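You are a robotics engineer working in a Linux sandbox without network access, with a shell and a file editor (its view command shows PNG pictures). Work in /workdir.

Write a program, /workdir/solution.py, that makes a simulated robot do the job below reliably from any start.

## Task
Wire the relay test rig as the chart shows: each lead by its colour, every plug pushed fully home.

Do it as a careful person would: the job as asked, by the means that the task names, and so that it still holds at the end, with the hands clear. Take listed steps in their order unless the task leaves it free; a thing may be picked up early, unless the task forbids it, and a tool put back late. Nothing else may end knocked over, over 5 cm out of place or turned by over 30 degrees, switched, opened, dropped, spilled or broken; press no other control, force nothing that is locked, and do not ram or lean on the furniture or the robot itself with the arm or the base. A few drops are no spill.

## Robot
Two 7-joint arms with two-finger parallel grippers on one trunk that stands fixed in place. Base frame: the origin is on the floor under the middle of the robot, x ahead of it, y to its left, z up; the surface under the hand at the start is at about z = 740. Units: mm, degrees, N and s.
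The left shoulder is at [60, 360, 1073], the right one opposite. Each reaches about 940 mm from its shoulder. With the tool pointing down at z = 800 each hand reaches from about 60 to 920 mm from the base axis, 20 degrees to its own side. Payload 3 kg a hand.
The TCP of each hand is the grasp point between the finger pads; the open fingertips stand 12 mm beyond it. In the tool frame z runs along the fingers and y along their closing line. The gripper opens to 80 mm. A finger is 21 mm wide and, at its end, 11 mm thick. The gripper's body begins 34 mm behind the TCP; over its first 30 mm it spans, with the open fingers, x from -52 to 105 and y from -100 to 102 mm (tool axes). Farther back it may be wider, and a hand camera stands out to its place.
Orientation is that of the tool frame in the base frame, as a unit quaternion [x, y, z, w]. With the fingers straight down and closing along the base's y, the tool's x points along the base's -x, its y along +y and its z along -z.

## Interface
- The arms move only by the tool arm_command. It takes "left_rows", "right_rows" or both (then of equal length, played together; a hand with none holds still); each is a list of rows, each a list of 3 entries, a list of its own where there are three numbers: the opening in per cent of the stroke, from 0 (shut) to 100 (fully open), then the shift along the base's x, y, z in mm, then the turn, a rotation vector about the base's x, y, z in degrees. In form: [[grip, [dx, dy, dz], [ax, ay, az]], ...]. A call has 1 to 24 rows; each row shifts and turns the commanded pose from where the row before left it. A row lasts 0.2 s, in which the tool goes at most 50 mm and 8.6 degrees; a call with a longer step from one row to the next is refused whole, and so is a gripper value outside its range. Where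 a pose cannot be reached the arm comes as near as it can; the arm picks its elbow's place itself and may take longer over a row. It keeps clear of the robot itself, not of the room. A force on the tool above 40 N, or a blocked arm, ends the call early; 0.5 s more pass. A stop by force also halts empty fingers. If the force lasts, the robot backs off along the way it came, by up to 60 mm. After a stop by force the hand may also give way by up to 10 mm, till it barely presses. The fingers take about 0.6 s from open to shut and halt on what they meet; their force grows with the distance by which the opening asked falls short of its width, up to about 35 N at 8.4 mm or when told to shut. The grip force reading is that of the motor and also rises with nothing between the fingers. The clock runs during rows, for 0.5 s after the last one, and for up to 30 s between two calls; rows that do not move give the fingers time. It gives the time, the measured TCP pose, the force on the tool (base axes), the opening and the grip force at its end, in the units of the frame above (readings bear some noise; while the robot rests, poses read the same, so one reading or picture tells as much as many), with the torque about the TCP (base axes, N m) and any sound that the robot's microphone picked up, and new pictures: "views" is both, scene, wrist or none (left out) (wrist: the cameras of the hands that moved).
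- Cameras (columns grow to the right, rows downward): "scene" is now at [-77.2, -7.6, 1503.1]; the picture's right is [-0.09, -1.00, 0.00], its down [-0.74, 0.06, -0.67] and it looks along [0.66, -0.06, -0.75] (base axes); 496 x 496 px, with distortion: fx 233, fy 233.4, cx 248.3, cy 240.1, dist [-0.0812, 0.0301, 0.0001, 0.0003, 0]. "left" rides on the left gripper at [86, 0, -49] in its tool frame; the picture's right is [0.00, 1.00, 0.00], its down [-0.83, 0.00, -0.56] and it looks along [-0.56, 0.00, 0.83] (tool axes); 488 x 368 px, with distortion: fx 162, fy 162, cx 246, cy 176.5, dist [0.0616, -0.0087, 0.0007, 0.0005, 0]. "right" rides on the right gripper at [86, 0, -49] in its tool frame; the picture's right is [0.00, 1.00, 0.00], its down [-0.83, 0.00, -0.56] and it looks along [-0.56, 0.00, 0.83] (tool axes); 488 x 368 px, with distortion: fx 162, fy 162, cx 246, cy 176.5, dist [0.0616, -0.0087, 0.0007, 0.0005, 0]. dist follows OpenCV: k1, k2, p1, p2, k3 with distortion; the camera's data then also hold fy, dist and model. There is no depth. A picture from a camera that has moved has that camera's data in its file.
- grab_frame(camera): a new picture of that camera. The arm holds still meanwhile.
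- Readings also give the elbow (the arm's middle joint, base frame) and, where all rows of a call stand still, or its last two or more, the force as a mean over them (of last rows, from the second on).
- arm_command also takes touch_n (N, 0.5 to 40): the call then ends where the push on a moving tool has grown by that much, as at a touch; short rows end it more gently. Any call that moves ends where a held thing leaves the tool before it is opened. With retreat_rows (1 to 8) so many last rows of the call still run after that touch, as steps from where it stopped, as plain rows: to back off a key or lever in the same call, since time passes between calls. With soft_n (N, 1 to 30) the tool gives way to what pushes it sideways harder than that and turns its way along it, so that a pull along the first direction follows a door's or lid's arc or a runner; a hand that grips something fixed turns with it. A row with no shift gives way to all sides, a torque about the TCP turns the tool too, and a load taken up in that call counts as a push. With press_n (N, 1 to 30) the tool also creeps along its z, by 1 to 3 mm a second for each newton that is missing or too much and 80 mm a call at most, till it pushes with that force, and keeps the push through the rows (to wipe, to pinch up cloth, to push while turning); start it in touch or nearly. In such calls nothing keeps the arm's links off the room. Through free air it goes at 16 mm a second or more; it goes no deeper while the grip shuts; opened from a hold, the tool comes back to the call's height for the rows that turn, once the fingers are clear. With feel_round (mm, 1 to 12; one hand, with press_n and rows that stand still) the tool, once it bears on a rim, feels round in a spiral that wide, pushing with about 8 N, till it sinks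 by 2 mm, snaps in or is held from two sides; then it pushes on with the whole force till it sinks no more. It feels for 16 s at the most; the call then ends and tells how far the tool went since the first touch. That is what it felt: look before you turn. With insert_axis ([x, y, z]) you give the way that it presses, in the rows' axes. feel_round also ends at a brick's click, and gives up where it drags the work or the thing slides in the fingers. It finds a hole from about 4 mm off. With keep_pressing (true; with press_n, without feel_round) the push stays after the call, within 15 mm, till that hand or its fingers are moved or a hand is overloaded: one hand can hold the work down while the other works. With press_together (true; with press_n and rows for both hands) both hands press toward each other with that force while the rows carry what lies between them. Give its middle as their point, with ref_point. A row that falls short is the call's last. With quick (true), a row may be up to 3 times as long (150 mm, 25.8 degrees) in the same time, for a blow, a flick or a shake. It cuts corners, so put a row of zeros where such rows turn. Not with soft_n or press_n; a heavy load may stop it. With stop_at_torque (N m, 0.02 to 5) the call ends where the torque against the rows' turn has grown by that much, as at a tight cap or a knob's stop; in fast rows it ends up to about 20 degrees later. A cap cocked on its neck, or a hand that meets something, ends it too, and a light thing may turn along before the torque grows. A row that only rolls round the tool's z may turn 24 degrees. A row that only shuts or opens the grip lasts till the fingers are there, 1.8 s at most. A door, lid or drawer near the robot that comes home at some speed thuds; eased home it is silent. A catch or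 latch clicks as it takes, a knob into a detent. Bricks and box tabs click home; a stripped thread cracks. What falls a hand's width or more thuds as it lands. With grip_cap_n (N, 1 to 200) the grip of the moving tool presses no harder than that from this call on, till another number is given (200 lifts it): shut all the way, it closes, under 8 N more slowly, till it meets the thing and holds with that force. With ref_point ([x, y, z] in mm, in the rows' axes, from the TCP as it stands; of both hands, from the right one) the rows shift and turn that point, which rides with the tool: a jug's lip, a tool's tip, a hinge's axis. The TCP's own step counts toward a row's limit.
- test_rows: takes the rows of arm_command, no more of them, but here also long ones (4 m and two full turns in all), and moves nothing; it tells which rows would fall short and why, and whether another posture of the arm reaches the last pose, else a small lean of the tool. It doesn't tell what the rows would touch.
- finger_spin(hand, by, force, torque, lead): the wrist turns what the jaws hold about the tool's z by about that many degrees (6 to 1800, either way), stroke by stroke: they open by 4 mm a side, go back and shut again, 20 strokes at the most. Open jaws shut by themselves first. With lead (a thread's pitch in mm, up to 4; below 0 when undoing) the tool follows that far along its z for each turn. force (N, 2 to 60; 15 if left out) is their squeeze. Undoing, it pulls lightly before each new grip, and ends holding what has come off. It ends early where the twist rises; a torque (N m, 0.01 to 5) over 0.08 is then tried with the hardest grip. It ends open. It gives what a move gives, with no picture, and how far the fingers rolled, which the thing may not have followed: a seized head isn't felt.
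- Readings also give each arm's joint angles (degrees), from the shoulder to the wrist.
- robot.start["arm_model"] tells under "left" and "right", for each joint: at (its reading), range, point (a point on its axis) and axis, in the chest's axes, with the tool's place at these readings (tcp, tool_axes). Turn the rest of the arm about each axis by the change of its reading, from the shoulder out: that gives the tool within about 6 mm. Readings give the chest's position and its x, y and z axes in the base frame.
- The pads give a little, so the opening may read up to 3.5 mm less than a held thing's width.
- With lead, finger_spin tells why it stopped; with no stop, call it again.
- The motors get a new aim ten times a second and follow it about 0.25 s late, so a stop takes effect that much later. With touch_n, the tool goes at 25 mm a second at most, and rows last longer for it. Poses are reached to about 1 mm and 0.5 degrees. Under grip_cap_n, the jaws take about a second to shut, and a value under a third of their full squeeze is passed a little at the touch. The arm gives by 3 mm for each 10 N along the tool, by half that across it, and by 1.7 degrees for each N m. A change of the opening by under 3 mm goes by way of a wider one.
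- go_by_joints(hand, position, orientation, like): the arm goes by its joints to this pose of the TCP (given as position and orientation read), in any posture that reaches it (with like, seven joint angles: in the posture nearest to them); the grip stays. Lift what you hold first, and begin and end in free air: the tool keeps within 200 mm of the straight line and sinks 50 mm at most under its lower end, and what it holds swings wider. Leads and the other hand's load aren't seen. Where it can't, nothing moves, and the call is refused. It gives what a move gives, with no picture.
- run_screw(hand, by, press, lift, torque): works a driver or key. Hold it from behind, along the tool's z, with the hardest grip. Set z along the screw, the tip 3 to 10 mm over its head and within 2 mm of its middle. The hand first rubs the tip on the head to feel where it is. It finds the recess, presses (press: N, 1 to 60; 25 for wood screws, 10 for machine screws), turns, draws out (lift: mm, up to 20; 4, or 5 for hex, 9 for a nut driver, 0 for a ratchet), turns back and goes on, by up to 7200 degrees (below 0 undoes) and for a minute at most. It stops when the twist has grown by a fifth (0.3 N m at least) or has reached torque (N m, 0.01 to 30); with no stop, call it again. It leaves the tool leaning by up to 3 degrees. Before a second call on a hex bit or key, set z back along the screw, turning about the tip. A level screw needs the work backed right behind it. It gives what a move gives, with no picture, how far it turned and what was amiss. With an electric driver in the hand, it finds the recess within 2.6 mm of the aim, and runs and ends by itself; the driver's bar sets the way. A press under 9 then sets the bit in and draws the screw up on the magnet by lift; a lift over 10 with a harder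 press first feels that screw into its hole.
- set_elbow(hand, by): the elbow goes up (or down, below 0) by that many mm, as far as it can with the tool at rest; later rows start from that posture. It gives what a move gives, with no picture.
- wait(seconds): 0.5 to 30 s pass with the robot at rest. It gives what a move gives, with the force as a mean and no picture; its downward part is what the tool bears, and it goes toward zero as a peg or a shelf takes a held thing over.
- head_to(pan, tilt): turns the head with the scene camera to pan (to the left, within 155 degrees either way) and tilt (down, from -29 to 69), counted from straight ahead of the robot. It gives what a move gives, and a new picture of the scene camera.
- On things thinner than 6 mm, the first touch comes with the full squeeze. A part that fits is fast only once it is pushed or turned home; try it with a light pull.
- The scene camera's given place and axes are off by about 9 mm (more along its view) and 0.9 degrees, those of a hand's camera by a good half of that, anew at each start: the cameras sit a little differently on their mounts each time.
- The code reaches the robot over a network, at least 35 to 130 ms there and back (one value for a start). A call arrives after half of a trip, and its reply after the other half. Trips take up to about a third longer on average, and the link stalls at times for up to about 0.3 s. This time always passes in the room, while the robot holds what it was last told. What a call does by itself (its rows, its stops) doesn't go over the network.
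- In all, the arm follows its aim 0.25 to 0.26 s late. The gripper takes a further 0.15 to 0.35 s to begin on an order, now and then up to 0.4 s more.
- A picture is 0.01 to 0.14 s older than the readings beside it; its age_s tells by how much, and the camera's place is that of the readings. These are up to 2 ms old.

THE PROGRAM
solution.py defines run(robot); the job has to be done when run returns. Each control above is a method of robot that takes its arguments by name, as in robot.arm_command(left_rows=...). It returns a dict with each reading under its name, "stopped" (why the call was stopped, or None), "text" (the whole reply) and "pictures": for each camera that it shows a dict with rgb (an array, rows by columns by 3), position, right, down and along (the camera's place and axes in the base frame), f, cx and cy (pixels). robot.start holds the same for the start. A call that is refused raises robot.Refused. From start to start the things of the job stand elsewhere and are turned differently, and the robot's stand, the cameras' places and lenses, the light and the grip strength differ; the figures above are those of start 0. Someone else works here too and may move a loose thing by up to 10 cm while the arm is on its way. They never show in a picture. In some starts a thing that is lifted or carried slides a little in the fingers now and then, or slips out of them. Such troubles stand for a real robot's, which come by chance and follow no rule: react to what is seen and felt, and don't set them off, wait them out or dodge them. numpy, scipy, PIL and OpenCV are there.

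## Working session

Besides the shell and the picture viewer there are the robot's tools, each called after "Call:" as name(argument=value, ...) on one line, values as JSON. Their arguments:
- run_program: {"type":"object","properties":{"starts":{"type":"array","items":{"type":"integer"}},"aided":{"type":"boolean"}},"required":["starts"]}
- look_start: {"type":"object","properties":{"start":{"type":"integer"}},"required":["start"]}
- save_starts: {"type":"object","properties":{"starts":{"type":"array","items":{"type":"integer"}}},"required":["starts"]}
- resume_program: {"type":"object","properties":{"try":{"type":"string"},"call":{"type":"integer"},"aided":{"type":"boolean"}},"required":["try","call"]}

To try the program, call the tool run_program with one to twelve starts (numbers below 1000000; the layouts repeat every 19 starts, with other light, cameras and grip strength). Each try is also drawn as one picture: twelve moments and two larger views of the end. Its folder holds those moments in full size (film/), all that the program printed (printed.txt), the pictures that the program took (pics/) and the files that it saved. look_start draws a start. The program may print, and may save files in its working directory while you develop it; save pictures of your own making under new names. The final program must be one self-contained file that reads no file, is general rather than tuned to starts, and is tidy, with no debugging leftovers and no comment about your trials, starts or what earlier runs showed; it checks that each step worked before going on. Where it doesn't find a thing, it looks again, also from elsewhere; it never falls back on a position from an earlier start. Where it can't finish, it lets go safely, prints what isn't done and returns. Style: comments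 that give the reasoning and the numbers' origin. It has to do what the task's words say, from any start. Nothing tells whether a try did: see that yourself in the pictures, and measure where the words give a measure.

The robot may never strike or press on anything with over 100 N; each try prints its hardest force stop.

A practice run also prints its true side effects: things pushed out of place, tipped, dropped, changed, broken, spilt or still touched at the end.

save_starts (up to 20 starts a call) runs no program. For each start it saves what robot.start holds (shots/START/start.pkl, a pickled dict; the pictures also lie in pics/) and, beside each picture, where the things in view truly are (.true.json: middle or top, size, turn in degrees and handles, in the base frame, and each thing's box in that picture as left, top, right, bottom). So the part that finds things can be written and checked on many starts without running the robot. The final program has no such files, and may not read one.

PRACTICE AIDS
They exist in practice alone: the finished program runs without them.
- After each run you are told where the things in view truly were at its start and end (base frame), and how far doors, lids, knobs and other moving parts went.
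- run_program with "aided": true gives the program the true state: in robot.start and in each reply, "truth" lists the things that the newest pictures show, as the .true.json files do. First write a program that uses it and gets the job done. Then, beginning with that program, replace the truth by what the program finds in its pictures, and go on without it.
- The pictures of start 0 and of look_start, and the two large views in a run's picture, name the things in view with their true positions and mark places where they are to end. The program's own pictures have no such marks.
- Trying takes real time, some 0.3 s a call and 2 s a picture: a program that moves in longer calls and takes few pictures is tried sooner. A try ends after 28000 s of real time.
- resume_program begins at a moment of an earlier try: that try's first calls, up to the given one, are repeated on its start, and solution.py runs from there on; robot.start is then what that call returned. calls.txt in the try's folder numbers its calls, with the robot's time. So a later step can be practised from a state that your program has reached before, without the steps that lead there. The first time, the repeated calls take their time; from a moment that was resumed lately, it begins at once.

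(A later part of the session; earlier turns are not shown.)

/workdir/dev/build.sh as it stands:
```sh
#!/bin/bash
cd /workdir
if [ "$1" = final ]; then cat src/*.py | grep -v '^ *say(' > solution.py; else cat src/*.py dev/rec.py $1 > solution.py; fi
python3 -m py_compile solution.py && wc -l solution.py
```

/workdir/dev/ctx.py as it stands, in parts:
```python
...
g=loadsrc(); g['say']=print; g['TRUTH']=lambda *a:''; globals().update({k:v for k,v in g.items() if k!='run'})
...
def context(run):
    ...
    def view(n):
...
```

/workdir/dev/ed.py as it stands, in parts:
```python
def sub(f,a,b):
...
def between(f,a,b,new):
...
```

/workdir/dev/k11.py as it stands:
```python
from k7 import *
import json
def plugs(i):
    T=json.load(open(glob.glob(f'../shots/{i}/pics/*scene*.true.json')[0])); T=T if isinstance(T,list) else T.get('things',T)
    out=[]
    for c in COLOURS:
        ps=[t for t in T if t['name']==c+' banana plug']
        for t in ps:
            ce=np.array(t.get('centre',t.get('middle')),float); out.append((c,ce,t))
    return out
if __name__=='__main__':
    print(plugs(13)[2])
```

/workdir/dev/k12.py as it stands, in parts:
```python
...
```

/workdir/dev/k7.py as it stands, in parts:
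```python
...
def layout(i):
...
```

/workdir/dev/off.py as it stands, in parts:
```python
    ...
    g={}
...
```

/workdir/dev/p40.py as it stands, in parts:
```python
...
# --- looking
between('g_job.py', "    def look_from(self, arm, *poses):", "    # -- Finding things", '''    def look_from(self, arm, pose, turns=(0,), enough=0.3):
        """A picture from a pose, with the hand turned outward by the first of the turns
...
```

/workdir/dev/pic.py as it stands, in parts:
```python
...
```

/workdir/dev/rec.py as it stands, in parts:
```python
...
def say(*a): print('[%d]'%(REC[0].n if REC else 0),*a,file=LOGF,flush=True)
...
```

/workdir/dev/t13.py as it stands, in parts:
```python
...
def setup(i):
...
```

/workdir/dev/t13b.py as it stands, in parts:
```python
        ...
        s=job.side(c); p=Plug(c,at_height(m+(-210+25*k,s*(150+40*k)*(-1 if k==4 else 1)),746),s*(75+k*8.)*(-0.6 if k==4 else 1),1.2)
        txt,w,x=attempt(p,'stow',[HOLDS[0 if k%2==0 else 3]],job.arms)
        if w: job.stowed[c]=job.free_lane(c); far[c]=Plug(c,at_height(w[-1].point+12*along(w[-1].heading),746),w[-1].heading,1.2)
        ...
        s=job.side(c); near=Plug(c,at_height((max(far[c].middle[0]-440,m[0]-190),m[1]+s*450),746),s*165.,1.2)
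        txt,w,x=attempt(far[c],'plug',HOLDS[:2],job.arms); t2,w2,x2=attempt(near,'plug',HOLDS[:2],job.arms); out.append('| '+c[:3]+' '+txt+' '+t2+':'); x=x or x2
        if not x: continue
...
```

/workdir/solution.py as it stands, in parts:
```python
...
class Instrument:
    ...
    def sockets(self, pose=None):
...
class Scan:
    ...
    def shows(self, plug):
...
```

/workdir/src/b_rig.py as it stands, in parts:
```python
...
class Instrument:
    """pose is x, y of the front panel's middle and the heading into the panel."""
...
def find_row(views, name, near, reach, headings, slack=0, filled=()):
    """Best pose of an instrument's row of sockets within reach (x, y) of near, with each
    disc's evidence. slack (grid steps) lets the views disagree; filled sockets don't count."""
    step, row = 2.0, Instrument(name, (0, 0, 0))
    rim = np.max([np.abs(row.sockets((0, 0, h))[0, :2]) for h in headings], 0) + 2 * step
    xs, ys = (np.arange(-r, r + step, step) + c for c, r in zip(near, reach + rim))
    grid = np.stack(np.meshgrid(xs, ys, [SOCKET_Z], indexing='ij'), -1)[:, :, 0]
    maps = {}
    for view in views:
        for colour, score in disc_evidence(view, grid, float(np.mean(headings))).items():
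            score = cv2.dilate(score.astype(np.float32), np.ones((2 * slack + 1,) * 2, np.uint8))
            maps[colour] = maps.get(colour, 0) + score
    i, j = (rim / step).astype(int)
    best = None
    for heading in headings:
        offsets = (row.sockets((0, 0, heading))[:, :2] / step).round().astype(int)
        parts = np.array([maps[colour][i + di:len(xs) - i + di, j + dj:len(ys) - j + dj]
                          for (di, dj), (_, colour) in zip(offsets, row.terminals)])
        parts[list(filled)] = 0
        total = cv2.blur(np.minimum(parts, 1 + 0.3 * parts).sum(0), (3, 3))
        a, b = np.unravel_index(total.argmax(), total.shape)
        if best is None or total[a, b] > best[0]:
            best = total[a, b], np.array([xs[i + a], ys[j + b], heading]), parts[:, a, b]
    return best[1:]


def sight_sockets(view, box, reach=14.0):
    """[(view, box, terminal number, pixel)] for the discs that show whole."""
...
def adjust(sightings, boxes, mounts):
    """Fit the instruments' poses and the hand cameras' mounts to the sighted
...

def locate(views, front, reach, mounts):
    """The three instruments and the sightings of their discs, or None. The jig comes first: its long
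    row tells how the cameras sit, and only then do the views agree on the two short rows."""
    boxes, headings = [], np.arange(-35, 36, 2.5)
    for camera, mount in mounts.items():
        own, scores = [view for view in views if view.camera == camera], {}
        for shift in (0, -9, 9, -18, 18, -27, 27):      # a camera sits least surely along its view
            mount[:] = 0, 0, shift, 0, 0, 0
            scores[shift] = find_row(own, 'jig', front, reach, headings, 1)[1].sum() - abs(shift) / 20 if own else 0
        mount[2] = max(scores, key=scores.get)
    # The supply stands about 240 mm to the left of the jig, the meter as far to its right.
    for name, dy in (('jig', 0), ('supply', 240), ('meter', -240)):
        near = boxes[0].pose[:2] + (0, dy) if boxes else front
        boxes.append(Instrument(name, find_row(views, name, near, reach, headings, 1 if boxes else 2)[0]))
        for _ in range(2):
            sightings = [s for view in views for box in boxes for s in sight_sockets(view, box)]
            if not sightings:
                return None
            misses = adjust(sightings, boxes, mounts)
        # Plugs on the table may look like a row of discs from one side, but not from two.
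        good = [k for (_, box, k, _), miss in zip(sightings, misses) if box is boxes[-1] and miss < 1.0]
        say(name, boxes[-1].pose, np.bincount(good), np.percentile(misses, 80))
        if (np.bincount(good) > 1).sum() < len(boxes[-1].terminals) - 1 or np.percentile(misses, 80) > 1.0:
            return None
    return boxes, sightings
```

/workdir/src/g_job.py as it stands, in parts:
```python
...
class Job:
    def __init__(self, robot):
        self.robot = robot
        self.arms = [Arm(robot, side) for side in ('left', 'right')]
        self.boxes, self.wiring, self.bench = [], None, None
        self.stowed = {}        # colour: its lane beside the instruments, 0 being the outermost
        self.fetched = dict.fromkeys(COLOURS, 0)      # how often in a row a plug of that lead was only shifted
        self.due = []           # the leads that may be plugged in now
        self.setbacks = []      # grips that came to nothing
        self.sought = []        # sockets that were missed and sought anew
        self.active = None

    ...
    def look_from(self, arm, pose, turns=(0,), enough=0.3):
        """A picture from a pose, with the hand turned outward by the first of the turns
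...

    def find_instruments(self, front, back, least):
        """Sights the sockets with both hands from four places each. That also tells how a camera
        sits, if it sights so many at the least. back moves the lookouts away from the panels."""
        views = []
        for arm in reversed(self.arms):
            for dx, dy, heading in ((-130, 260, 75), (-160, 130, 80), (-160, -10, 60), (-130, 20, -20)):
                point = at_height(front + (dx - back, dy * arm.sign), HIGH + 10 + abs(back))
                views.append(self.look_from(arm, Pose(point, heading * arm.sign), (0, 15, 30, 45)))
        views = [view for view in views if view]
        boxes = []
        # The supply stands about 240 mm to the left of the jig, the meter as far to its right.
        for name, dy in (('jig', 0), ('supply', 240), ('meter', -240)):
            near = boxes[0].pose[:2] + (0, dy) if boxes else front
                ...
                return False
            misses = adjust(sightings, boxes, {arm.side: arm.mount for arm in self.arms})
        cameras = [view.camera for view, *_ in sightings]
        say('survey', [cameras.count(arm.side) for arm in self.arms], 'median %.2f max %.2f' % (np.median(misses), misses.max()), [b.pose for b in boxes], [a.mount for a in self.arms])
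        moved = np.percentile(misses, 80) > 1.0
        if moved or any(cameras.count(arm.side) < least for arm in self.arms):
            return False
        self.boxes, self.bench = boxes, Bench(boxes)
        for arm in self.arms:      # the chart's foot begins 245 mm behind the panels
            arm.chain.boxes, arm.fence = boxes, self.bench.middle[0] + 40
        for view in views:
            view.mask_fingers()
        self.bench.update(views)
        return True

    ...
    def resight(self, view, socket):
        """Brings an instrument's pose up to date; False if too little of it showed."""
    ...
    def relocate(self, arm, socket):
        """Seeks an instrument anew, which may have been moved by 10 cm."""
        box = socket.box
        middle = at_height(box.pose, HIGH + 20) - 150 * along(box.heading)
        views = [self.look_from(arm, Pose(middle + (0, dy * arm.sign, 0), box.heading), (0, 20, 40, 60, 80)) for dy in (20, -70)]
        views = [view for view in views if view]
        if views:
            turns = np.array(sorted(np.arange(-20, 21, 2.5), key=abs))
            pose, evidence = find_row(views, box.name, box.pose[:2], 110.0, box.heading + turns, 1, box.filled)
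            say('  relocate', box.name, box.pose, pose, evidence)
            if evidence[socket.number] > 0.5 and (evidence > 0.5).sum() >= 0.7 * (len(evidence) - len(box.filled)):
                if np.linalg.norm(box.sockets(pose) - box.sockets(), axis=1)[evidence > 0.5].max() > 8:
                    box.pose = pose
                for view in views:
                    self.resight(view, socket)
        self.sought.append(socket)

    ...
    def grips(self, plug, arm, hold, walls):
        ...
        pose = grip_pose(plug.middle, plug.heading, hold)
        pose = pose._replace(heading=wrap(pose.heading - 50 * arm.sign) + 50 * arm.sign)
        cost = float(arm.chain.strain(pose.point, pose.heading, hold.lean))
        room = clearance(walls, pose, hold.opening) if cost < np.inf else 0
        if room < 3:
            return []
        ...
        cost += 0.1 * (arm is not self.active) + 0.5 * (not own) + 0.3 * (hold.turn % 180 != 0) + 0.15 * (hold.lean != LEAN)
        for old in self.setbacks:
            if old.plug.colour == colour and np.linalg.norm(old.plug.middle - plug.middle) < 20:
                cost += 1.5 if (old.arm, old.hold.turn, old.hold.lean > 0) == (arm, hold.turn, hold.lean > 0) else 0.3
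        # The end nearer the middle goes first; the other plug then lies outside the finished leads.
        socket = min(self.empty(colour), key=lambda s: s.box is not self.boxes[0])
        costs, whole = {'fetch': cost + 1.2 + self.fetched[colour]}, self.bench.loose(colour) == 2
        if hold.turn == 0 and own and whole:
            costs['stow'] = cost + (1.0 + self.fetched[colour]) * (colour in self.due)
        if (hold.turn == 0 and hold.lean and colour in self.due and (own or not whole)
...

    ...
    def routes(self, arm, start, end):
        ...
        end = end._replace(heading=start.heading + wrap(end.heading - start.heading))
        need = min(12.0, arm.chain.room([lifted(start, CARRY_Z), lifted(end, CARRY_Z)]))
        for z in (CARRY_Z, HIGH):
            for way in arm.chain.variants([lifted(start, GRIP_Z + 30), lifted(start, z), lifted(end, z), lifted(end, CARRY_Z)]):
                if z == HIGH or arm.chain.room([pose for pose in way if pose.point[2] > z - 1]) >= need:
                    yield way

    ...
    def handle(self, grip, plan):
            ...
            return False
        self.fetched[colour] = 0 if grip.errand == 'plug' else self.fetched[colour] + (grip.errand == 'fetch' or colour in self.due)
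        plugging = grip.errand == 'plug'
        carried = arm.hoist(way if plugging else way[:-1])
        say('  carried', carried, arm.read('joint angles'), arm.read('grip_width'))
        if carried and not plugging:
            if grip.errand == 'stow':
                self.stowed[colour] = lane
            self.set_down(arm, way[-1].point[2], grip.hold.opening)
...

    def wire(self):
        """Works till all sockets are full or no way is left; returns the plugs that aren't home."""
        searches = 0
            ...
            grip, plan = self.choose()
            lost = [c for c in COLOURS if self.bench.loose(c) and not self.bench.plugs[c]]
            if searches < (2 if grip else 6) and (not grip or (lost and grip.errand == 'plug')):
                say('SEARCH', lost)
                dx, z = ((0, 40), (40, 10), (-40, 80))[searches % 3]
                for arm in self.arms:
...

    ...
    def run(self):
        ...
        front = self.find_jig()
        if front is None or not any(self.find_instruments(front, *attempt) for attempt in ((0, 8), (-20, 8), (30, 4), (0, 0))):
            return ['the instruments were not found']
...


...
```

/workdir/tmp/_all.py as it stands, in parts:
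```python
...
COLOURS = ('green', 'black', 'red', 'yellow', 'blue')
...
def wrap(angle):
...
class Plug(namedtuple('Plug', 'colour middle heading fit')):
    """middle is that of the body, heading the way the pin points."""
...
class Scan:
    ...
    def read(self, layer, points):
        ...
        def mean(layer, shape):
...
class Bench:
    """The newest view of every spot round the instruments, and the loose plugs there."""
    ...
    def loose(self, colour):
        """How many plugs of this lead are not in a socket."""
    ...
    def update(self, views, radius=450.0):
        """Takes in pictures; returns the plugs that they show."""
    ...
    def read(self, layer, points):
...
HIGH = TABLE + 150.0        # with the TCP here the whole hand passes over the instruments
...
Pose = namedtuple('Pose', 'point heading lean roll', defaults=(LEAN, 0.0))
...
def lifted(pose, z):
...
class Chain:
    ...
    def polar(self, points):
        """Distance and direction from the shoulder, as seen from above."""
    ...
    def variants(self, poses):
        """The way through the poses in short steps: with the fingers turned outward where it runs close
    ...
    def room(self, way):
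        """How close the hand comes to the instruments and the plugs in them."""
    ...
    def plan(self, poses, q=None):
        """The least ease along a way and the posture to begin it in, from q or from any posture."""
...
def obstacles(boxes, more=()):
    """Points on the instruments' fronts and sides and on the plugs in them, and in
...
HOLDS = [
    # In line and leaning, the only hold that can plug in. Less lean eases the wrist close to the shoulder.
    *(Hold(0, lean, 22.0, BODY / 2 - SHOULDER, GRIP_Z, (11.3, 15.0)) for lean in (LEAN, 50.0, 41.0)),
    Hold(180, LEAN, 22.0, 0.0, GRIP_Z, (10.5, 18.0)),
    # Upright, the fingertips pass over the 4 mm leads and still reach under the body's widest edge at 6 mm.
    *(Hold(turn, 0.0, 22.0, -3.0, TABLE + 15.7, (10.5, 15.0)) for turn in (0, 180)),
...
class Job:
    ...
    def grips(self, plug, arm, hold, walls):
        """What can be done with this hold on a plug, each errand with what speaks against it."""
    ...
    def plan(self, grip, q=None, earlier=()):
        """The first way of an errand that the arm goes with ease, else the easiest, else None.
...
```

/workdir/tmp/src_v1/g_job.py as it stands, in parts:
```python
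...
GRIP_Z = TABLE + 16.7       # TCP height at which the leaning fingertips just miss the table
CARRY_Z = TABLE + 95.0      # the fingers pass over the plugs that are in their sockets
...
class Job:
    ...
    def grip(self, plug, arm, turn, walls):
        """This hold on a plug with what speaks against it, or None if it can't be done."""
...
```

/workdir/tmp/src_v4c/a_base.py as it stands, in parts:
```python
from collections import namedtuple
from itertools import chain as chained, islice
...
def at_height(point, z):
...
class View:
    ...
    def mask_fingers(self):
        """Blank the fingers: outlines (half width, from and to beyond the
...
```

```bash
cd /workdir/dev; python3 - <<'EOF'
s=open('/workdir/src/b_rig.py').read()
i=s.index('def locate(')
s=s[:i]+'''def refine(views, boxes, mounts):
    """Sights and fits in turn. Returns the sightings that fit to a pixel; none if over a fifth don't."""
    for _ in range(2):
        sightings = [s for view in views for box in boxes for s in sight_sockets(view, box)]
        if not sightings:
            return []
        fits = adjust(sightings, boxes, mounts) < 1.0
    return [s for s, fit in zip(sightings, fits) if fit] if fits.mean() > 0.8 else []


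def locate(views, front, mounts):
    """The three instruments, or None. Each camera is first fitted to the jig's long
    row by itself; only then do the views agree well enough to find the two short rows."""
    reach, headings = np.array([90.0, 80.0]), np.arange(-35, 36, 2.5)
    for camera, mount in mounts.items():
        own, tries = [view for view in views if view.camera == camera], []
        if not own:
            return None
        for shift in (0, -9, 9, -18, 18):      # a camera sits least surely along its view
            mount[:] = 0, 0, shift, 0, 0, 0
            pose, evidence = find_row(own, 'jig', front, reach, headings, 2)
            tries.append((evidence.sum() - abs(shift) / 10, shift, pose))
        _, mount[2], pose = max(tries, key=lambda found: found[0])
        refine(own, [Instrument('jig', pose)], {camera: mount})
    boxes = []
    # The supply stands about 240 mm to the left of the jig, the meter as far to its right.
    for name, dy in (('jig', 0), ('supply', 240), ('meter', -240)):
        near = boxes[0].pose[:2] + (0, dy) if boxes else front
        boxes.append(Instrument(name, find_row(views, name, near, reach, headings, 2)[0]))
        sightings = refine(views, boxes, mounts)
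    cameras = Counter(view.camera for view, *_ in sightings)
    discs = Counter((box, k) for _, box, k, _ in sightings)
    say('survey', list(cameras.values()), [[discs[box, k] for k in range(len(box.terminals))] for box in boxes], [b.pose for b in boxes], list(mounts.values()))
    # Plugs on the table may look like a row of discs from one side, but not from two.
    sure = all(sum(discs[box, k] > 1 for k in range(len(box.terminals))) >= 2 / 3 * len(box.terminals) for box in boxes)
    return boxes if sure and all(cameras[camera] >= 8 for camera in mounts) else None
'''
open('/workdir/src/b_rig.py','w').write(s)
from ed import *
sub('a_base.py','from collections import namedtuple','from collections import Counter, namedtuple')
between('g_job.py','    def find_instruments(self, front, back, least):','        for arm in self.arms:      # the chart', '''    def find_instruments(self, front):
        """Sights the sockets with both hands from four places each, which also tells how the cameras sit.
        If that leaves doubt, the lookouts are shifted and the last two rounds of pictures are pooled."""
        views, boxes = [], None
        for back in (0, 35, -20, 70, 15):
            for arm in reversed(self.arms):
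                for dx, dy, heading in ((-130, 260, 75), (-160, 130, 80), (-160, -10, 60), (-130, 20, -20)):
                    point = at_height(front + (dx - back, dy * arm.sign), HIGH + 10)
                    views.append(self.look_from(arm, Pose(point, heading * arm.sign), (0, 15, 30, 45)))
            pooled = [view for view in views[-16:] if view]
            boxes = locate(pooled, front, {arm.side: arm.mount for arm in self.arms})
            if boxes:
                break
        else:
            return False
        self.boxes, self.bench = boxes, Bench(boxes)
''')
sub('g_job.py','''        for view in views:
            view.mask_fingers()
        self.bench.update(views)
''','''        for view in pooled:
            view.mask_fingers()
        self.bench.update(pooled)
''')
sub('g_job.py','views, boxes = [], None\n','views = []\n')
sub('g_job.py',"not any(self.find_instruments(front, *attempt) for attempt in ((0, 8), (-20, 8), (30, 4), (0, 0))):","not self.find_instruments(front):")
EOF
cat > t41.py <<'EOF'
from ctx import *
import os
from multiprocessing import Pool
from k12 import layout
from scipy.spatial.transform import Rotation
def one(a):
    run,seed=a; log,B,view=context(run); rng=np.random.default_rng(seed)
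    V=[view(r['call'][0]) for r in log if r.get('pictures') and 'scene' not in r['pictures']][:8]
    V=[v for v in V if v.tcp[2]<1000]
    M={v.camera:v.mount for v in V}; M={c:M[c] for c in ('left','right')}
    T=layout(int(run.split('start')[1])%19); out=[]; E=[]
    g['say']=lambda *a: out.append(a[1:3])
    for c in M if seed else ():
        e=rng.normal(size=6)*(3.3,3.3,7.5,.55,.55,.55)*1.6; E.append(e.round())
        for v in V:
            if v.camera==c:
                p,ax=v.pose(); ax=Rotation.from_rotvec(e[3:],degrees=True).as_matrix()@ax; v.given=(p-e[:3]@ax,ax)
    t=time.time(); res=locate(V,T[0].pose[:2]+rng.normal(size=2)*15,M)
    if not res: return run,seed,'FAIL',out,E
    return run,seed,np.abs([b.pose-x.pose for b,x in zip(res,T)]).max(0),out[0][0],[round(m[2]) for m in M.values()],'%.0fs'%(time.time()-t)
if __name__=='__main__':
    runs=[d.split('/')[-2] for d in sorted(glob.glob('/workdir/runs/03[2-9]*/log.pkl'))]
    with Pool(os.cpu_count()) as P:
        for r in P.imap(one,[(r,s and s*100+i) for s in map(int,sys.argv[1:]) for i,r in enumerate(runs)]): print(*r,flush=True)
EOF
export OMP_NUM_THREADS=1; timeout 570 python3 t41.py 0 1 2>&1 | cut -c1-230
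```

```text
032_start142 0 [0. 1. 0.] [25, 26] [3, 10] 16s
032_start201 0 [1. 0. 0.] [24, 26] [-6, 6] 16s
032_start208 0 [0. 1. 0.] [26, 26] [-5, -2] 19s
032_start217 0 [1. 1. 0.] [24, 25] [-2, -1] 19s
033_start228 0 [0. 1. 0.] [25, 27] [0, 3] 21s
033_start229 0 FAIL [([12, 18], [[3, 3, 3, 3, 2, 3], [2, 3, 4], [2, 1, 1]])] []
033_start231 0 [1. 0. 0.] [25, 27] [5, 11] 23s
033_start232 0 [1. 1. 0.] [26, 24] [-6, -8] 23s
033_start236 0 [1. 1. 0.] [21, 24] [3, 0] 23s
033_start239 0 [0. 1. 0.] [27, 25] [9, -11] 23s
033_start242 0 [0. 0. 0.] [19, 23] [-2, -1] 21s
033_start245 0 FAIL [([24, 1], [[3, 2, 2, 2, 3, 3], [1, 1, 1], [3, 3, 1]])] []
034_start250 0 [1. 1. 0.] [24, 25] [9, -6] 18s
034_start254 0 [0. 1. 0.] [24, 24] [7, 7] 17s
034_start255 0 [1. 0. 0.] [24, 25] [-14, -2] 16s
034_start256 0 [0. 1. 0.] [25, 25] [-9, 18] 18s
034_start258 0 [1. 1. 0.] [24, 25] [-7, 9] 20s
034_start261 0 [0. 1. 0.] [24, 24] [1, 6] 19s
034_start263 0 [1. 1. 0.] [25, 27] [0, 10] 17s
034_start264 0 [1. 0. 0.] [21, 26] [5, -1] 17s
032_start142 100 FAIL [([2, 26], [[3, 3, 2, 2, 2, 2], [2, 3, 4], [2, 2, 1]])] [array([-6.,  2.,  9.,  0., -1.,  1.]), array([ 4.,  4.,  9.,  1.,  2., -1.])]
032_start201 101 [1. 0. 0.] [24, 26] [7, 9] 18s
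032_start208 102 [0. 1. 0.] [26, 26] [11, -23] 19s
032_start217 103 FAIL [([1, 23], [[3, 3, 2, 2, 2, 3], [2, 3, 3], [1, 0, 0]])] [array([ 6., -7.,  8., -1.,  1., -1.]), array([ -4.,  -3., -25.,   1.,  -1.,  -1.])]
033_start228 104 [0. 1. 0.] [25, 27] [-7, -3] 21s
033_start229 105 FAIL [([12, 18], [[3, 3, 3, 3, 2, 3], [2, 3, 4], [2, 1, 1]])] [array([-0.,  7., 24., -0., -0.,  1.]), array([ 0.,  4., 19.,  0.,  1., -2.])]
033_start231 106 [1. 0. 0.] [25, 27] [6, -2] 22s
033_start232 107 [1. 1. 0.] [26, 24] [0, -5] 21s
033_start236 108 [1. 1. 0.] [21, 24] [24, 8] 19s
033_start239 109 [0. 1. 0.] [27, 25] [0, -3] 19s
033_start242 110 [0. 0. 0.] [21, 23] [15, 22] 18s
033_start245 111 FAIL [([24, 1], [[3, 2, 2, 2, 3, 3], [1, 1, 1], [3, 3, 1]])] [array([-2., -4.,  2., -1.,  0.,  2.]), array([  2.,   4., -10.,  -1.,   1.,  -1.])]
034_start250 112 [1. 1. 0.] [24, 25] [-7, -4] 19s
034_start254 113 [0. 1. 0.] [24, 24] [-1, -7] 19s
034_start255 114 [1. 0. 0.] [24, 25] [-11, -3] 17s
034_start256 115 [0. 1. 0.] [25, 25] [-9, -9] 17s
034_start258 116 [1. 1. 0.] [24, 25] [12, -10] 17s
034_start261 117 [0. 1. 0.] [24, 24] [-16, -9] 17s
034_start263 118 [1. 1. 0.] [25, 27] [1, 10] 17s
034_start264 119 [1. 0. 0.] [21, 26] [-10, 9] 16s
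```

```bash
cd /workdir/dev; cat > t42.py <<'EOF'
from ctx import *
from k12 import layout
from scipy.spatial.transform import Rotation
for run,seed in (('032_start142',100),('032_start217',103)):
    log,B,view=context(run); rng=np.random.default_rng(seed)
    V=[view(r['call'][0]) for r in log if r.get('pictures')][:8]
    M={v.camera:v.mount for v in V}; M={c:M[c] for c in ('left','right')}
    for c in M:
        e=rng.normal(size=6)*(3.3,3.3,7.5,.55,.55,.55)*1.6; print(run,c,e)
        for v in V:
            if v.camera==c:
                p,ax=v.pose(); ax=Rotation.from_rotvec(e[3:],degrees=True).as_matrix()@ax; v.given=(p-e[:3]@ax,ax)
    front=B[0].pose[:2]+rng.normal(size=2)*15
    print('true',B[0].pose)
    for c in ['left']:
        own=[v for v in V if v.camera==c]
        for dz in (-18,-9,0,9,18):
            M[c][:]=0,0,dz,0,0,0; p,e=find_row(own,'jig',front,np.array([90.,80]),np.arange(-35,36,2.5),2); print('  ',c,dz,p,e.round(1),e.sum())
            J=Instrument('jig',p); S=refine(own,[J],{c:M[c]}); print('        ',len(S),J.pose,M[c])
EOF
python3 t42.py 2>&1 | cut -c1-220
```

```text
032_start142 left [-6.  2.  9.  0. -1.  1.]
032_start142 right [ 4.  4.  9.  1.  2. -1.]
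true [519. -34.   5.]
   left -18 [448.  18.   2.] [3. 3. 1. 1. 1. 2.] 9.213803
         1 [459.  36.   4.] [-0.  0.  0. -0. -0.  0.]
   left -9 [444.  22.   0.] [2. 2. 1. 0. 1. 1.] 6.7783675
         1 [440.  24.  -1.] [-0.  0.  0. -0. -0. -0.]
   left 0 [536. -38.   5.] [2. 2. 1. 1. 1. 0.] 8.084104
         14 [519. -35.   5.] [-6.  1.  9.  0. -1.  1.]
   left 9 [530. -38.   5.] [2. 2. 1. 1. 1. 1.] 8.16616
         14 [519. -35.   5.] [-6.  1.  9.  0. -1.  1.]
   left 18 [520. -34.   2.] [2. 2. 1. 1. 2. 1.] 8.521658
         14 [519. -35.   5.] [-6.  1.  9.  0. -1.  1.]
032_start217 left [ 6. -7.  8. -1.  1. -1.]
032_start217 right [ -4.  -3. -25.   1.  -1.  -1.]
true [ 552. -114.   -5.]
   left -18 [ 558. -125.   -5.] [1. 2. 0. 1. 2. 1.] 6.656393
         14 [ 552. -114.   -5.] [ 6. -7.  7. -1.  1. -1.]
   left -9 [ 556. -113.   -8.] [0. 1. 2. 2. 2. 1.] 8.638482
         14 [ 552. -114.   -5.] [ 6. -7.  7. -1.  1. -1.]
   left 0 [ 550. -111.   -8.] [2. 2. 2. 2. 2. 1.] 9.958233
         14 [ 552. -114.   -5.] [ 6. -7.  7. -1.  1. -1.]
   left 9 [ 534. -119.   -8.] [2. 2. 0. 1. 1. 0.] 6.535717
         14 [ 552. -114.   -5.] [ 6. -7.  7. -1.  1. -1.]
   left 18 [ 528. -111.   -8.] [ 2.  2.  1.  1.  2. -0.] 6.8461804
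         7 [ 551. -124.   -6.] [11.  0.  5. -1.  1. -1.]
```

```bash
cd /workdir/dev; python3 - <<'EOF'
from ed import *
between('b_rig.py','    reach, headings = np.array([90.0, 80.0])','    cameras = Counter(','''    reach, headings, jigs = np.array([90.0, 80.0]), np.arange(-35, 36, 2.5), []
    for camera, mount in mounts.items():
        own, tries = [view for view in views if view.camera == camera], []
        if not own:
            return None
        for shift in (0, -9, 9, -18, 18, -27, 27):      # a camera sits least surely along its view
            mount[:] = 0, 0, shift, 0, 0, 0
            jig = Instrument('jig', find_row(own, 'jig', front, reach, headings, 2)[0])
            tries.append((len(refine(own, [jig], {camera: mount})), jig, mount.copy()))
            if tries[-1][0] >= 2 * len(jig.terminals):
                break
        count, jig, mount[:] = max(tries, key=lambda found: found[0])
        jigs.append((count, jig))
    boxes = [max(jigs, key=lambda found: found[0])[1]]
    refine(views, boxes, mounts)
    # The supply stands about 240 mm to the left of the jig, the meter as far to its right.
    for name, dy in (('supply', 240), ('meter', -240)):
        boxes.append(Instrument(name, find_row(views, name, boxes[0].pose[:2] + (0, dy), reach, headings, 1)[0]))
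    sightings = refine(views, boxes, mounts)
''')
EOF
export OMP_NUM_THREADS=1; timeout 570 python3 t41.py 0 1 2 3 2>&1 | cut -c1-230 | grep -vE '\[[01]\. [01]\. [01]\.\] \[(2[0-9]|19), 2[0-9]\].* [0-9]s'
```

```text
033_start229 0 FAIL [([12, 18], [[3, 3, 3, 3, 2, 3], [2, 3, 4], [2, 1, 1]])] []
033_start242 0 [0. 0. 0.] [20, 23] [-2, -1] 10s
033_start245 0 FAIL [([24, 1], [[3, 2, 2, 2, 3, 3], [1, 1, 1], [3, 3, 1]])] []
034_start264 0 [1. 0. 0.] [21, 26] [5, -1] 10s
032_start142 100 [0. 1. 0.] [25, 26] [9, 9] 10s
032_start201 101 [1. 0. 0.] [24, 26] [7, 9] 10s
032_start208 102 [0. 1. 0.] [26, 26] [11, -23] 10s
032_start217 103 [1. 1. 0.] [24, 25] [8, -25] 15s
033_start228 104 [0. 1. 0.] [25, 27] [-7, -3] 11s
033_start229 105 FAIL [([12, 18], [[3, 3, 3, 3, 2, 3], [2, 3, 4], [2, 1, 1]])] [array([-0.,  7., 24., -0., -0.,  1.]), array([ 0.,  4., 19.,  0.,  1., -2.])]
033_start245 111 FAIL [([24, 1], [[3, 2, 2, 2, 3, 3], [1, 1, 1], [3, 3, 1]])] [array([-2., -4.,  2., -1.,  0.,  2.]), array([  2.,   4., -10.,  -1.,   1.,  -1.])]
033_start228 204 [0. 1. 0.] [25, 27] [27, -23] 10s
033_start229 205 FAIL [([12, 18], [[3, 3, 3, 3, 2, 3], [2, 3, 4], [2, 1, 1]])] [array([-2., 10., 23.,  0.,  0., -0.]), array([3., 6., 1., 1., 0., 1.])]
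033_start245 211 FAIL [([24], [[2, 2, 2, 2, 3, 3], [1, 1, 1], [3, 3, 1]])] [array([ -6.,  -0., -13.,   0.,   1.,  -2.]), array([  5.,   6., -28.,  -0.,   0.,   0.])]
034_start250 212 [1. 1. 0.] [24, 25] [15, -14] 10s
034_start258 216 [1. 1. 0.] [24, 25] [15, -3] 11s
034_start264 219 [1. 0. 0.] [21, 26] [11, 16] 12s
032_start208 302 [0. 1. 0.] [26, 26] [-29, 29] 13s
032_start217 303 [1. 1. 0.] [24, 25] [-10, -16] 11s
033_start228 304 [0. 1. 0.] [25, 27] [-1, 13] 11s
033_start229 305 FAIL [([12, 18], [[3, 3, 3, 3, 2, 3], [2, 3, 4], [2, 1, 1]])] [array([ 9., -5., 13.,  0.,  0., -1.]), array([-6.,  0., 13., -0., -0.,  0.])]
033_start231 306 [1. 0. 0.] [25, 27] [-4, -2] 15s
033_start232 307 [1. 1. 0.] [26, 24] [4, -31] 13s
033_start236 308 [1. 1. 0.] [21, 24] [-18, -4] 12s
033_start239 309 [0. 1. 0.] [27, 25] [-8, 12] 14s
033_start242 310 [0. 0. 0.] [19, 23] [13, 6] 11s
033_start245 311 FAIL [([24, 1], [[3, 2, 2, 2, 3, 3], [1, 1, 1], [3, 3, 1]])] [array([ 2.,  4.,  1.,  1., -0., -1.]), array([ 7., -4.,  7.,  1., -0.,  1.])]
034_start250 312 [1. 1. 0.] [24, 25] [13, 23] 11s
034_start254 313 [1. 1. 0.] [24, 24] [-5, 3] 12s
034_start255 314 [1. 0. 0.] [24, 25] [0, -2] 12s
034_start256 315 [0. 1. 0.] [25, 25] [-12, -2] 12s
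034_start258 316 [1. 1. 0.] [24, 25] [-24, -14] 11s
034_start261 317 [1. 1. 0.] [24, 24] [17, 1] 11s
034_start263 318 [1. 1. 0.] [25, 27] [-16, 5] 13s
034_start264 319 [1. 0. 0.] [21, 26] [8, 5] 11s
```

```bash
cd /workdir; awk -F'[][]' '$2>=635 && $2<=830' runs/034_start254/q.txt | grep -vE 'hidden|leg|down|shut|carried' | cut -c1-330 | head -60
```

```text
[640]   seat green supply 0 0.0
[640]   seat red supply 2 -0.5
[640]   seat black supply 1 -1.0
[640]   IN True 
[640]   ranked [('yel', -598, 'r', 70, 44, 'f', 1.6, 21.0), ('yel', -598, 'r', -110, 44, 'f', 1.6, 21.0), ('yel', -598, 'r', 70, 50, 'f', 1.8, 21.1), ('yel', -598, 'r', -110, 50, 'f', 1.8, 21.1), ('yel', -638, 'r', 0, 44, 'p', 1.8, 21.2), ('yel', -598, 'r', 110, 44, 'f', 1.9, 21.3), ('yel', -638, 'r', 0, 50, 'p', 1.9, 21.3)] wai
[640]   way fetch yellow right [-8.3  8.5] (array([ 494.4, -581.9,  756.7]), 65.0, 44.0)
[640] 561 GRIP fetch yellow [ 451.7 -598.2  746. ] 178 right 70 44 jig 4
[647]     jump [ 453.7 -598.3  970. ] 107.78454317258183 [-120.1   80.7  112.3  139.8 -111.1  104.   -85.7] -1.00 0.75
[653]   sighted [(array([ 450.8, -599.3,  746. ]), 178, 1.23)] 1.59
[656]   sighted [(array([ 451.3, -599.4,  746. ]), 178, 1.22)] 1.66
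[656]   way fetch yellow right [8.1] (array([ 494.4, -581.9,  756.7]), 65.0, 44.0)
[676]     jump [ 419.  -430.5  970. ] -90.0 [-109.2   40.9   69.6  134.1    6.2   43.3   69.4] -1.00 0.74
[690]   ranked [('yel', -581, 'r', 0, 44, 'p', 0.6, 13.0), ('yel', -581, 'r', 0, 50, 'p', 0.7, 13.1), ('yel', -581, 'r', 0, 41, 'p', 0.7, 13.1), ('yel', -581, 'r', 0, 44, 's', 2.6, 15.0), ('yel', -581, 'r', 0, 50, 's', 2.7, 15.1), ('yel', -581, 'r', 0, 41, 's', 2.7, 15.1), ('yel', -581, 'r', 0, 0, 's', 2.7, 15.1)] wait []
[690]   landing [ 409.  -532.4]
[690]   way plug yellow right [-10. -10. -10. -10.] None
[690]   landing [ 409.  -532.4]
[690]   way plug yellow right [-10. -10. -10. -10.] None
[690]   landing [ 409.  -532.4]
[690]   way plug yellow right [-10. -10. -10. -10.] None
[690]   way stow yellow right [-10. -10. -10. -10. -10. -10. -10. -10.] None
[690]   way stow yellow right [-10. -10. -10. -10. -10. -10. -10. -10.] None
[690]   way stow yellow right [-10. -10. -10. -10. -10. -10. -10. -10.] None
[690]   way stow yellow right [-10. -10. -10. -10. -10. -10. -10. -10.] None
[690]   way fetch yellow right [10.] (array([ 466. , -590.9,  756.7]), 120.0, 44.0)
[690] 1118 GRIP fetch yellow [ 495.9 -581.3  746. ] 128 right 0 44 jig 4
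[690]     jump [ 503.3 -590.8  970. ] 127.78859793581705 [-17.8  72.7  91.7 120.1 -88.8  96.2 -48.2] -1.00 1.00
[698]   sighted [(array([ 495. , -580.2,  746. ]), 128, 1.24)] 2.62
[701]   sighted [(array([ 496.1, -581.2,  746. ]), 127, 1.23)] 2.33
[701]   way fetch yellow right [9.6] (array([ 466. , -590.9,  756.7]), 120.0, 44.0)
[719]     jump [ 419.  -430.5  970. ] -90.0 [-84.3  37.9  52.4 112.9  -7.4  82.6  35.8] -0.46 0.74
[733]   ranked [('yel', -583, 'r', 0, 44, 'p', 0.6, 13.0), ('yel', -583, 'r', 0, 50, 'p', 0.7, 13.1), ('yel', -583, 'r', 0, 41, 'p', 0.7, 13.1), ('yel', -583, 'r', 0, 44, 's', 3.6, 16.0), ('yel', -583, 'r', 0, 0, 's', 3.6, 16.0), ('yel', -583, 'r', 0, 50, 's', 3.7, 16.1), ('yel', -583, 'r', 0, 41, 's', 3.7, 16.1)] wait []
[733]   landing [ 409.  -532.4]
[733]   way plug yellow right [-10. -10. -10. -10.] None
[733]   landing [ 409.  -532.4]
[733]   way plug yellow right [ -4.1 -10.   -4.1 -10. ] None
[733]   landing [ 409.  -532.4]
[733]   way plug yellow right [-10. -10. -10. -10.] None
[733]   way stow yellow right [-10. -10. -10. -10. -10. -10. -10. -10. -10. -10.] None
[733]   way stow yellow right [-10. -10. -10. -10. -10. -10. -10. -10. -10. -10.] None
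[733]   way stow yellow right [ -4.1 -10.   -4.1 -10.   -4.1 -10.   -4.1 -10.   -4.1 -10. ] None
[733]   way stow yellow right [-10. -10. -10. -10. -10. -10. -10. -10. -10. -10.] None
[733]   way fetch yellow right [10.] (array([ 499. , -590.9,  756.7]), 120.0, 44.0)
[733] 1193 GRIP fetch yellow [ 454.6 -582.8  746. ] 126 right 0 44 jig 4
[733]     jump [ 461.6 -592.4  970. ] 126.19385317584266 [-17.3  71.7  91.1 120.  -88.6  95.7 -48.2] -0.20 0.91
[741]   sighted [(array([ 453.6, -582.1,  746. ]), 126, 1.21)] 3.56
[744]   sighted [(array([ 453.9, -582.7,  746. ]), 127, 1.21)] 3.53
[744]   way fetch yellow right [10.] (array([ 499. , -590.9,  756.7]), 120.0, 44.0)
[761]     jump [ 419.  -430.5  970. ] -90.0 [-81.5  44.   53.6 106.1 -10.3  84.7  40.1] -1.00 0.74
[775]   ranked [('yel', -583, 'r', 0, 44, 'p', 0.4, 12.8), ('yel', -583, 'r', 0, 50, 'p', 0.5, 12.9), ('yel', -583, 'r', 0, 41, 'p', 0.5, 12.9), ('yel', -583, 'r', 0, 44, 's', 4.4, 16.8), ('yel', -583, 'r', 0, 50, 's', 4.5, 16.9), ('yel', -583, 'r', 0, 41, 's', 4.5, 16.9), ('yel', -583, 'r', 0, 0, 's', 4.5, 16.9)] wait []
[775]   landing [ 409.  -532.4]
[775]   way plug yellow right [-10. -10. -10. -10.] None
[775]   landing [ 409.  -532.4]
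[775]   way plug yellow right [-10. -10. -10. -10.] None
[775]   landing [ 409.  -532.4]
[775]   way plug yellow right [-10. -10. -10. -10.] None
[775]   way stow yellow right [-10. -10. -10. -10. -10. -10. -10. -10.] None
[775]   way stow yellow right [-10. -10. -10. -10. -10. -10. -10. -10.] None
[775]   way stow yellow right [-10. -10. -10. -10. -10. -10. -10. -10.] None
[775]   way stow yellow right [-10. -10. -10. -10. -10. -10. -10. -10.] None
[775]   way fetch yellow right [10.] (array([ 532. , -565.9,  756.7]), 120.0, 44.0)
```

```bash
cd /workdir/dev; cat > t43.py <<'EOF'
from t13 import *
setup(7); job.due=COLOURS; arm=job.arms[1]; job.stowed={'yellow':0}
walls=obstacles(job.boxes)
for xy in ((496,-581),(420,-400),(450,-200),(520,-100),(800,-620)):
    b=arm.chain.polar(np.array([*xy,0.]))[1]; out=[]
    for t in (-210,-180,-150,-120,-90,-60,-30,0,120,150,180,210,240,270):   # outward turn
        h=b+arm.sign*t
        p=Plug('yellow',np.array([*xy,746.]),wrap(h),1.2)
        G=[x for x in job.grips(p,arm,HOLDS[0],walls) if x.errand=='plug']
        if not G: out.append('%d:-'%t); continue
        x=G[0]._replace(pose=G[0].pose._replace(heading=h)); w=job.plan(x)
        out.append('%d:%s'%(t,'X' if not w else '%.1f'%w.ease))
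    print(xy,round(b),*out,flush=True)
EOF
python3 t43.py
```

```text
init 14.995667457580566
(496, -581) -27 -210:X -180:X -150:X -120:X -90:X -60:X -30:0.5 0:0.3 120:- 150:0.6 180:0.6 210:0.6 240:0.6 270:0.6
(420, -400) -6 -210:- -180:- -150:- -120:X -90:X -60:X -30:X 0:- 120:0.6 150:- 180:- 210:- 240:0.6 270:0.2
(450, -200) 22 -210:- -180:- -150:- -120:- -90:- -60:0.1 -30:0.2 0:X 120:0.6 150:- 180:- 210:- 240:- 270:-
(520, -100) 29 -210:- -180:- -150:- -120:- -90:- -60:- -30:0.5 0:0.5 120:- 150:- 180:- 210:- 240:- 270:-
(800, -620) -19 -210:- -180:- -150:- -120:- -90:X -60:- -30:0.6 0:0.6 120:- 150:- 180:- 210:- 240:- 270:X
```

```bash
cd /workdir; dev/q 034_start263 305 350 'hidden' 260; dev/q 034_start256 481 496 'hidden' 260; grep -h -B1 -A3 'GRIP fetch' runs/03[2-4]*/q.txt | grep -E 'GRIP fetch' | awk '{print $(NF-3)}' | sort | uniq -c
```

```text
[305] ranked [('bla', -319, 'l', -70, 44, 'f', 1.6, 11.6), ('bla', -319, 'l', -110, 44, 'f', 1.6, 11.6), ('bla', -319, 'l', -70, 50, 'f', 1.8, 11.8), ('bla', -319, 'l', -110, 50, 'f', 1.8, 11.8), ('bla', 138, 'l', 110, 50, 'f', 2.0, 12.0), ('bla', 138, 'r', 11
[305] way fetch black left [10.] (([ 364.6, -286.7, 756.7]), -19.9, 44.0)
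[305] 345 GRIP fetch black [ 452.4 -318.8 746. ] -93 left -70 44 jig 2
[315] sighted [(([ 453.1, -319.9, 746. ]), -93, 1.2)] 1.5
[318] sighted [(([ 453. , -320.6, 746. ]), -93, 1.1)] 1.5
[318] way fetch black left [10.] (([ 364.6, -286.7, 756.7]), -19.9, 44.0)
[322] down [ 0.5 -1. 1.3] [-0.5 -0.2 -0.1]
[323] shut 34.7 21.0 [ 0.3 -0.2 1.8] [ 0.5 -1.1 1.5]
[326] ! arm_command stopped in row 6 (left hand): the held thing left the tool; the commanded pose is now the measured one []
[326] heard thud
[326] carried False [ 20.2 70.7 62.1 90. -117.9 63.3 -78.9] 0.0
[327] SETBACK
[345] ranked [('bla', -316, 'l', 0, 0, 's', 0.5, 10.5), ('bla', -316, 'l', 0, 44, 's', 2.1, 12.1), ('bla', -316, 'l', 0, 41, 's', 2.1, 12.1), ('bla', -316, 'l', 180, 0, 'f', 2.3, 12.4), ('bla', -316, 'l', -70, 44, 'f', 2.5, 12.5), ('bla', -316, 'l', -110, 44, 
[345] way stow black left [6.4] (([880.6, 438.8, 770.7]), 10, 44.0)
[345] 598 GRIP stow black [ 389.4 -315.8 746. ] -108 left 0 0 jig 2
[481] ranked [('yel', -422, 'r', 180, 44, 'f', 1.6, 1.6), ('yel', -422, 'r', -110, 44, 'f', 2.0, 2.0), ('yel', -422, 'r', -110, 50, 'f', 2.1, 2.1), ('yel', -422, 'r', 110, 44, 'f', 2.3, 2.3), ('yel', -422, 'r', 110, 50, 'f', 2.8, 2.8), ('yel', -422, 'l', -70, 
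[481] way fetch yellow right [-10. -10. -10. -10. -10. -10. -10. -10. -10. -10.] None
[481] way fetch yellow right [ 2.5 2.7 2.5 -0.7] (([ 312.3, -354.9, 756.7]), 65.0, 44.0)
[481] way fetch yellow right [ 2.7 2.7 2.7 -10. ] (([ 312.7, -392.1, 756.7]), 50.0, 50.0)
[481] 820 GRIP fetch yellow [ 360. -421.9 746. ] -77 right -110 44 meter 2
[481] travel -0.3 [ 359.6 -419.9 890. ] 32.6
[481] SETBACK
[495] ranked [('yel', -421, 'r', 180, 44, 'f', 1.8, 1.8), ('yel', -421, 'r', 110, 44, 'f', 2.5, 2.5), ('yel', -421, 'r', 110, 50, 'f', 3.0, 3.0), ('yel', -421, 'r', -110, 44, 'f', 3.1, 3.1), ('yel', -421, 'r', -110, 50, 'f', 3.3, 3.3), ('yel', -421, 'l', -70, 
[495] way fetch yellow right [-10. -10. -10. -10. -10. -10. -10. -10. -10. -10.] None
[495] way fetch yellow right [10.] (([ 280.2, -404.4, 756.7]), -185.0, 44.0)
[495] 852 GRIP fetch yellow [ 359.9 -421.5 746. ] -77 right 110 44 meter 2
     10 -110
     13 -70
     21 0
      8 110
     16 180
     14 70
```

```bash
cd /workdir/dev; cat > p42.py <<'EOF'
from ed import *
sub('g_job.py', """        pose = pose._replace(heading=wrap(pose.heading - 50 * arm.sign) + 50 * arm.sign)
""", """        # The wrist winds from 80 degrees inward to 280 outward of the line from the shoulder.
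        middle = arm.chain.polar(pose.point)[1] + 100 * arm.sign
        pose = pose._replace(heading=middle + wrap(pose.heading - middle))
""")
sub('g_job.py', """        need = min(12.0, arm.chain.room([lifted(start, CARRY_Z), lifted(end, CARRY_Z)]))
        for z in (CARRY_Z, HIGH):
            for way in arm.chain.variants([lifted(start, GRIP_Z + 30), lifted(start, z), lifted(end, z), lifted(end, CARRY_Z)]):
""", """        low = CARRY_Z if any(box.filled for box in self.boxes) else GRIP_Z + 30
        need = min(12.0, arm.chain.room([lifted(start, low), lifted(end, low)]))
        for z in (low, HIGH):
            for way in arm.chain.variants([lifted(start, GRIP_Z + 30), lifted(start, z), lifted(end, z), lifted(end, low)]):
""")
sub('g_job.py', """        for old in self.setbacks:
            cost += 0.5 * (np.linalg.norm(spots - old.plug.middle, axis=1) < 30)
""", """        for old in self.setbacks:
            cost += 0.5 * (np.linalg.norm(spots - old.plug.middle, axis=1) < 30)
        for old in self.fetched[plug.colour]:      # not back to where it couldn't be taken from
            cost += np.exp(-(np.linalg.norm(spots - old.middle, axis=1) / 80) ** 2 - (wrap(heading - old.heading) / 40) ** 2)
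""")
sub('g_job.py', """        self.fetched = dict.fromkeys(COLOURS, 0)      # how often in a row a plug of that lead was only shifted
""", """        self.fetched = {colour: [] for colour in COLOURS}      # where its plugs lay that were only shifted, in a row
""")
sub('g_job.py', "cost + 1.2 + self.fetched[colour]}", "cost + 1.2 + len(self.fetched[colour])}")
sub('g_job.py', "(1.0 + self.fetched[colour]) * (colour in self.due)", "(1.0 + len(self.fetched[colour])) * (colour in self.due)")
sub('g_job.py', """        self.fetched[colour] = 0 if grip.errand == 'plug' else self.fetched[colour] + (grip.errand == 'fetch' or colour in self.due)
        plugging = grip.errand == 'plug'
""", """        plugging = grip.errand == 'plug'
        if plugging:
            self.fetched[colour] = []
        elif grip.errand == 'fetch' or colour in self.due:
            self.fetched[colour].append(grip.plug)
""")
sub('g_job.py', """            lost = [c for c in COLOURS if self.bench.loose(c) and not self.bench.plugs[c]]
            if searches < (2 if grip else 6) and (not grip or (lost and grip.errand == 'plug')):
                say('SEARCH', lost)
""", """            if searches < (3 if grip else 7) and (not grip or self.worth_a_search(grip)):
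                say('SEARCH', {c: len(self.bench.plugs[c]) for c in COLOURS if self.bench.loose(c)})
""")
sub('g_job.py', """    def wire(self):
""", '''    def worth_a_search(self, grip):
        """Before a lead is wired over one that is lost, or when a plug is shifted on and on while its mate is unseen."""
        plugs, colour = self.bench.plugs, grip.plug.colour
        if grip.errand == 'plug':
            return any(self.bench.loose(c) and not plugs[c] for c in COLOURS)
        return len(self.fetched[colour]) == 3 and len(plugs[colour]) < self.bench.loose(colour)

    def wire(self):
''')
EOF
python3 p42.py; cd ..; dev/build.sh; cd dev; timeout 500 python3 t13b.py 7 8 17 9 14 2>&1 | cut -c1-250
```

```text
1831 solution.py
init 17.77278423309326
7 [ 604. -131.] stow l7x280h10 -!! l7x290h10 -!! -!!
   | gre l6 l7: r10 l6 l7 | red l6 l7: l6 l10 l8 8s
8 [ 537. -114.] stow l6x350h35 -!! l7x350h10 -!! l3x350h35
   | bla l7 l7: r10 l5 l6 | gre l5 l6: r10 r7 l5 | red l8 l7: r10 r8 l8 13s
17 [ 540. -122.] stow l6x350h35 -!! l9x350h35 -!! l3x350h10
   | bla l7 l7: r10 l6 l10 | gre l7 l7: r10 r7 l6 | red l6 l7: r10 l5 l10 11s
9 [527. -32.] stow l9x350h35 -!! l8x350h35 -!! l6x350h35
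   | bla l8 l8: r10 r8 l3 | gre l6 l5: r10 r10 l3 | red l6 l6: r10 r6 l5 13s
14 [766.  19.] stow l5x140h35 -!! l4x150h10 -!! l3x160h10
   | bla l3 l8: l9 l10 l10 | gre l3 l8: l9 l9 l10 | red l5 l8: l9 l10 l10 12s
```

```bash
cd /workdir/dev; sed -i 's/HOLDS\[0 if k%2==0 else 3\]/HOLDS[0 if k%2==0 else 4]/; s/HOLDS\[:2\]/HOLDS[:3]/g' t13b.py; timeout 500 python3 t13b.py 7 8 17 9 14 2>&1 | cut -c1-250
```

```text
init 16.702985763549805
7 [ 604. -131.] stow l7x280h10 r6x270h-35 l7x290h10 r5x280h-10 -!!
   | yel r4 r7: r5 r5 r6 | gre l6 l7: r10 l6 l7 | blu r4 r6: r4 r5 r6 | red l6 l7: l6 l10 l8 15s
8 [ 537. -114.] stow l6x350h35 -!! l7x350h10 r2x340h-35 l3x350h35
   | bla l7 l7: r10 l5 l6 | yel r5 -!!: -!! -!! r1 | gre l5 l6: r10 r7 l5 | red l8 l7: r10 r8 l8 29s
17 [ 540. -122.] stow l6x350h35 -!! l9x350h35 r3x340h-35 l3x350h10
   | bla l7 l7: r10 l6 l10 | yel r3 r4: -!! -!! r2 | gre l7 l7: r10 r7 l6 | red l6 l7: r10 l5 l10 25s
9 [527. -32.] stow l9x350h35 -!! l8x350h35 r1x350h-35 l6x350h35
   | bla l8 l8: r10 r8 l3 | yel r6 r6: l9 l8 l6 | gre l6 l5: r10 r10 l3 | red l6 l6: r10 r6 l5 15s
14 [766.  19.] stow l5x140h35 r6x150h-35 l4x150h10 r6x160h-10 l3x160h10
   | bla l3 l8: l9 l10 l10 | yel r3 r8: r9 r10 r10 | gre l3 l8: l9 l9 l10 | blu r4 r8: r9 r10 r10 | red l5 l8: l9 l10 l10 18s
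```

```bash
cd /workdir/dev; cat > p43.py <<'EOF'
from ed import *
between('g_job.py', "            if evidence[socket.number] > 0.5 and", "        self.sought.append(socket)", """            sure = evidence > 1.2      # more than one picture can give
            if sure[socket.number] and sure.sum() >= 0.6 * (len(sure) - len(box.filled)):
                if np.linalg.norm(box.sockets(pose) - box.sockets(), axis=1)[sure].max() > 8:
                    box.pose = pose
                for view in views:
                    self.resight(view, socket)
""")
sub('a_base.py', "from collections import Counter, namedtuple", '''"""Wires the relay test rig as its chart shows.

1. The hand cameras find the three instruments by their sockets, and read the chart.
2. The leads are lifted off each other, the uppermost first, and laid beside the instruments.
3. Lead by lead, each plug is gripped in line, felt into its socket and pushed till it snaps.
4. Every plug is measured from above, at once and again at the end, and pushed anew if it stands out.

After every errand the table is looked at again and the next grip is chosen
afresh, so a plug that slipped or was moved is simply taken where it now lies.
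Lengths are in mm, angles in degrees and forces in N, in the base frame."""
from collections import Counter, namedtuple''')
EOF
python3 p43.py; cd ..; dev/build.sh final; awk 'length>128{print FILENAME": "FNR": "length": "$0}' solution.py | cut -c1-220; python3 -m pyflakes solution.py 2>&1 | head; grep -n -E 'TRUTH|say' solution.py; dev/build.sh
```

```text
1779 solution.py
solution.py: 267: 129:     pose, evidence = find_row([view], box.name, box.pose[:2], reach, box.heading + np.array([0.0, -3.0, 3.0]), filled=box.filled)
solution.py: 445: 135:     black = cv2.morphologyEx(shares.pop('black') * (bare > 0.4), cv2.MORPH_CLOSE, cv2.getStructuringElement(cv2.MORPH_ELLIPSE, (9, 9)))
solution.py: 508: 130:             score[(np.linalg.norm(seeds - seeds[n], axis=1) < 22) | (np.linalg.norm(seeds - plug.at(-25.0)[:2], axis=1) < 22)] = 0
solution.py: 614: 134:         hidden = {(lower, upper): 2 * np.clip(self.read(self.shares[upper], track) - self.read(self.shares[lower], track), 0, 1).sum()
solution.py: 678: 134:             spots = self.points[0] * (1, 1, 0) + reach[..., None] * along(0.0) + np.where(reach < 500, near_z, GRIP_Z)[..., None] * UP
solution.py: 679: 134:             self.tables[lean] = self.best([Pose(*pair, lean) for pair in zip(spots.reshape(-1, 3), turn.ravel())]).reshape(turn.shape)
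solution.py: 954: 130:                 and all(self.carry(*part, mm=32, span=8, rest=1) for part in (way[top:down], way[down:down + 1], way[down + 1:])))
solution.py: 1285: 129:         views = [self.look_from(arm, Pose(middle + (0, dy * arm.sign, 0), box.heading), (0, 20, 40, 60, 80)) for dy in (20, -70)]
solution.py: 1726: 137:                     self.overview(arm, [(dx + x, y) for x, y in ((220, 480), (0, 480), (-185, 420), (-185, 180), (-185, -60))], HIGH + z)
python3.13: No module named pyflakes
1842 solution.py
```

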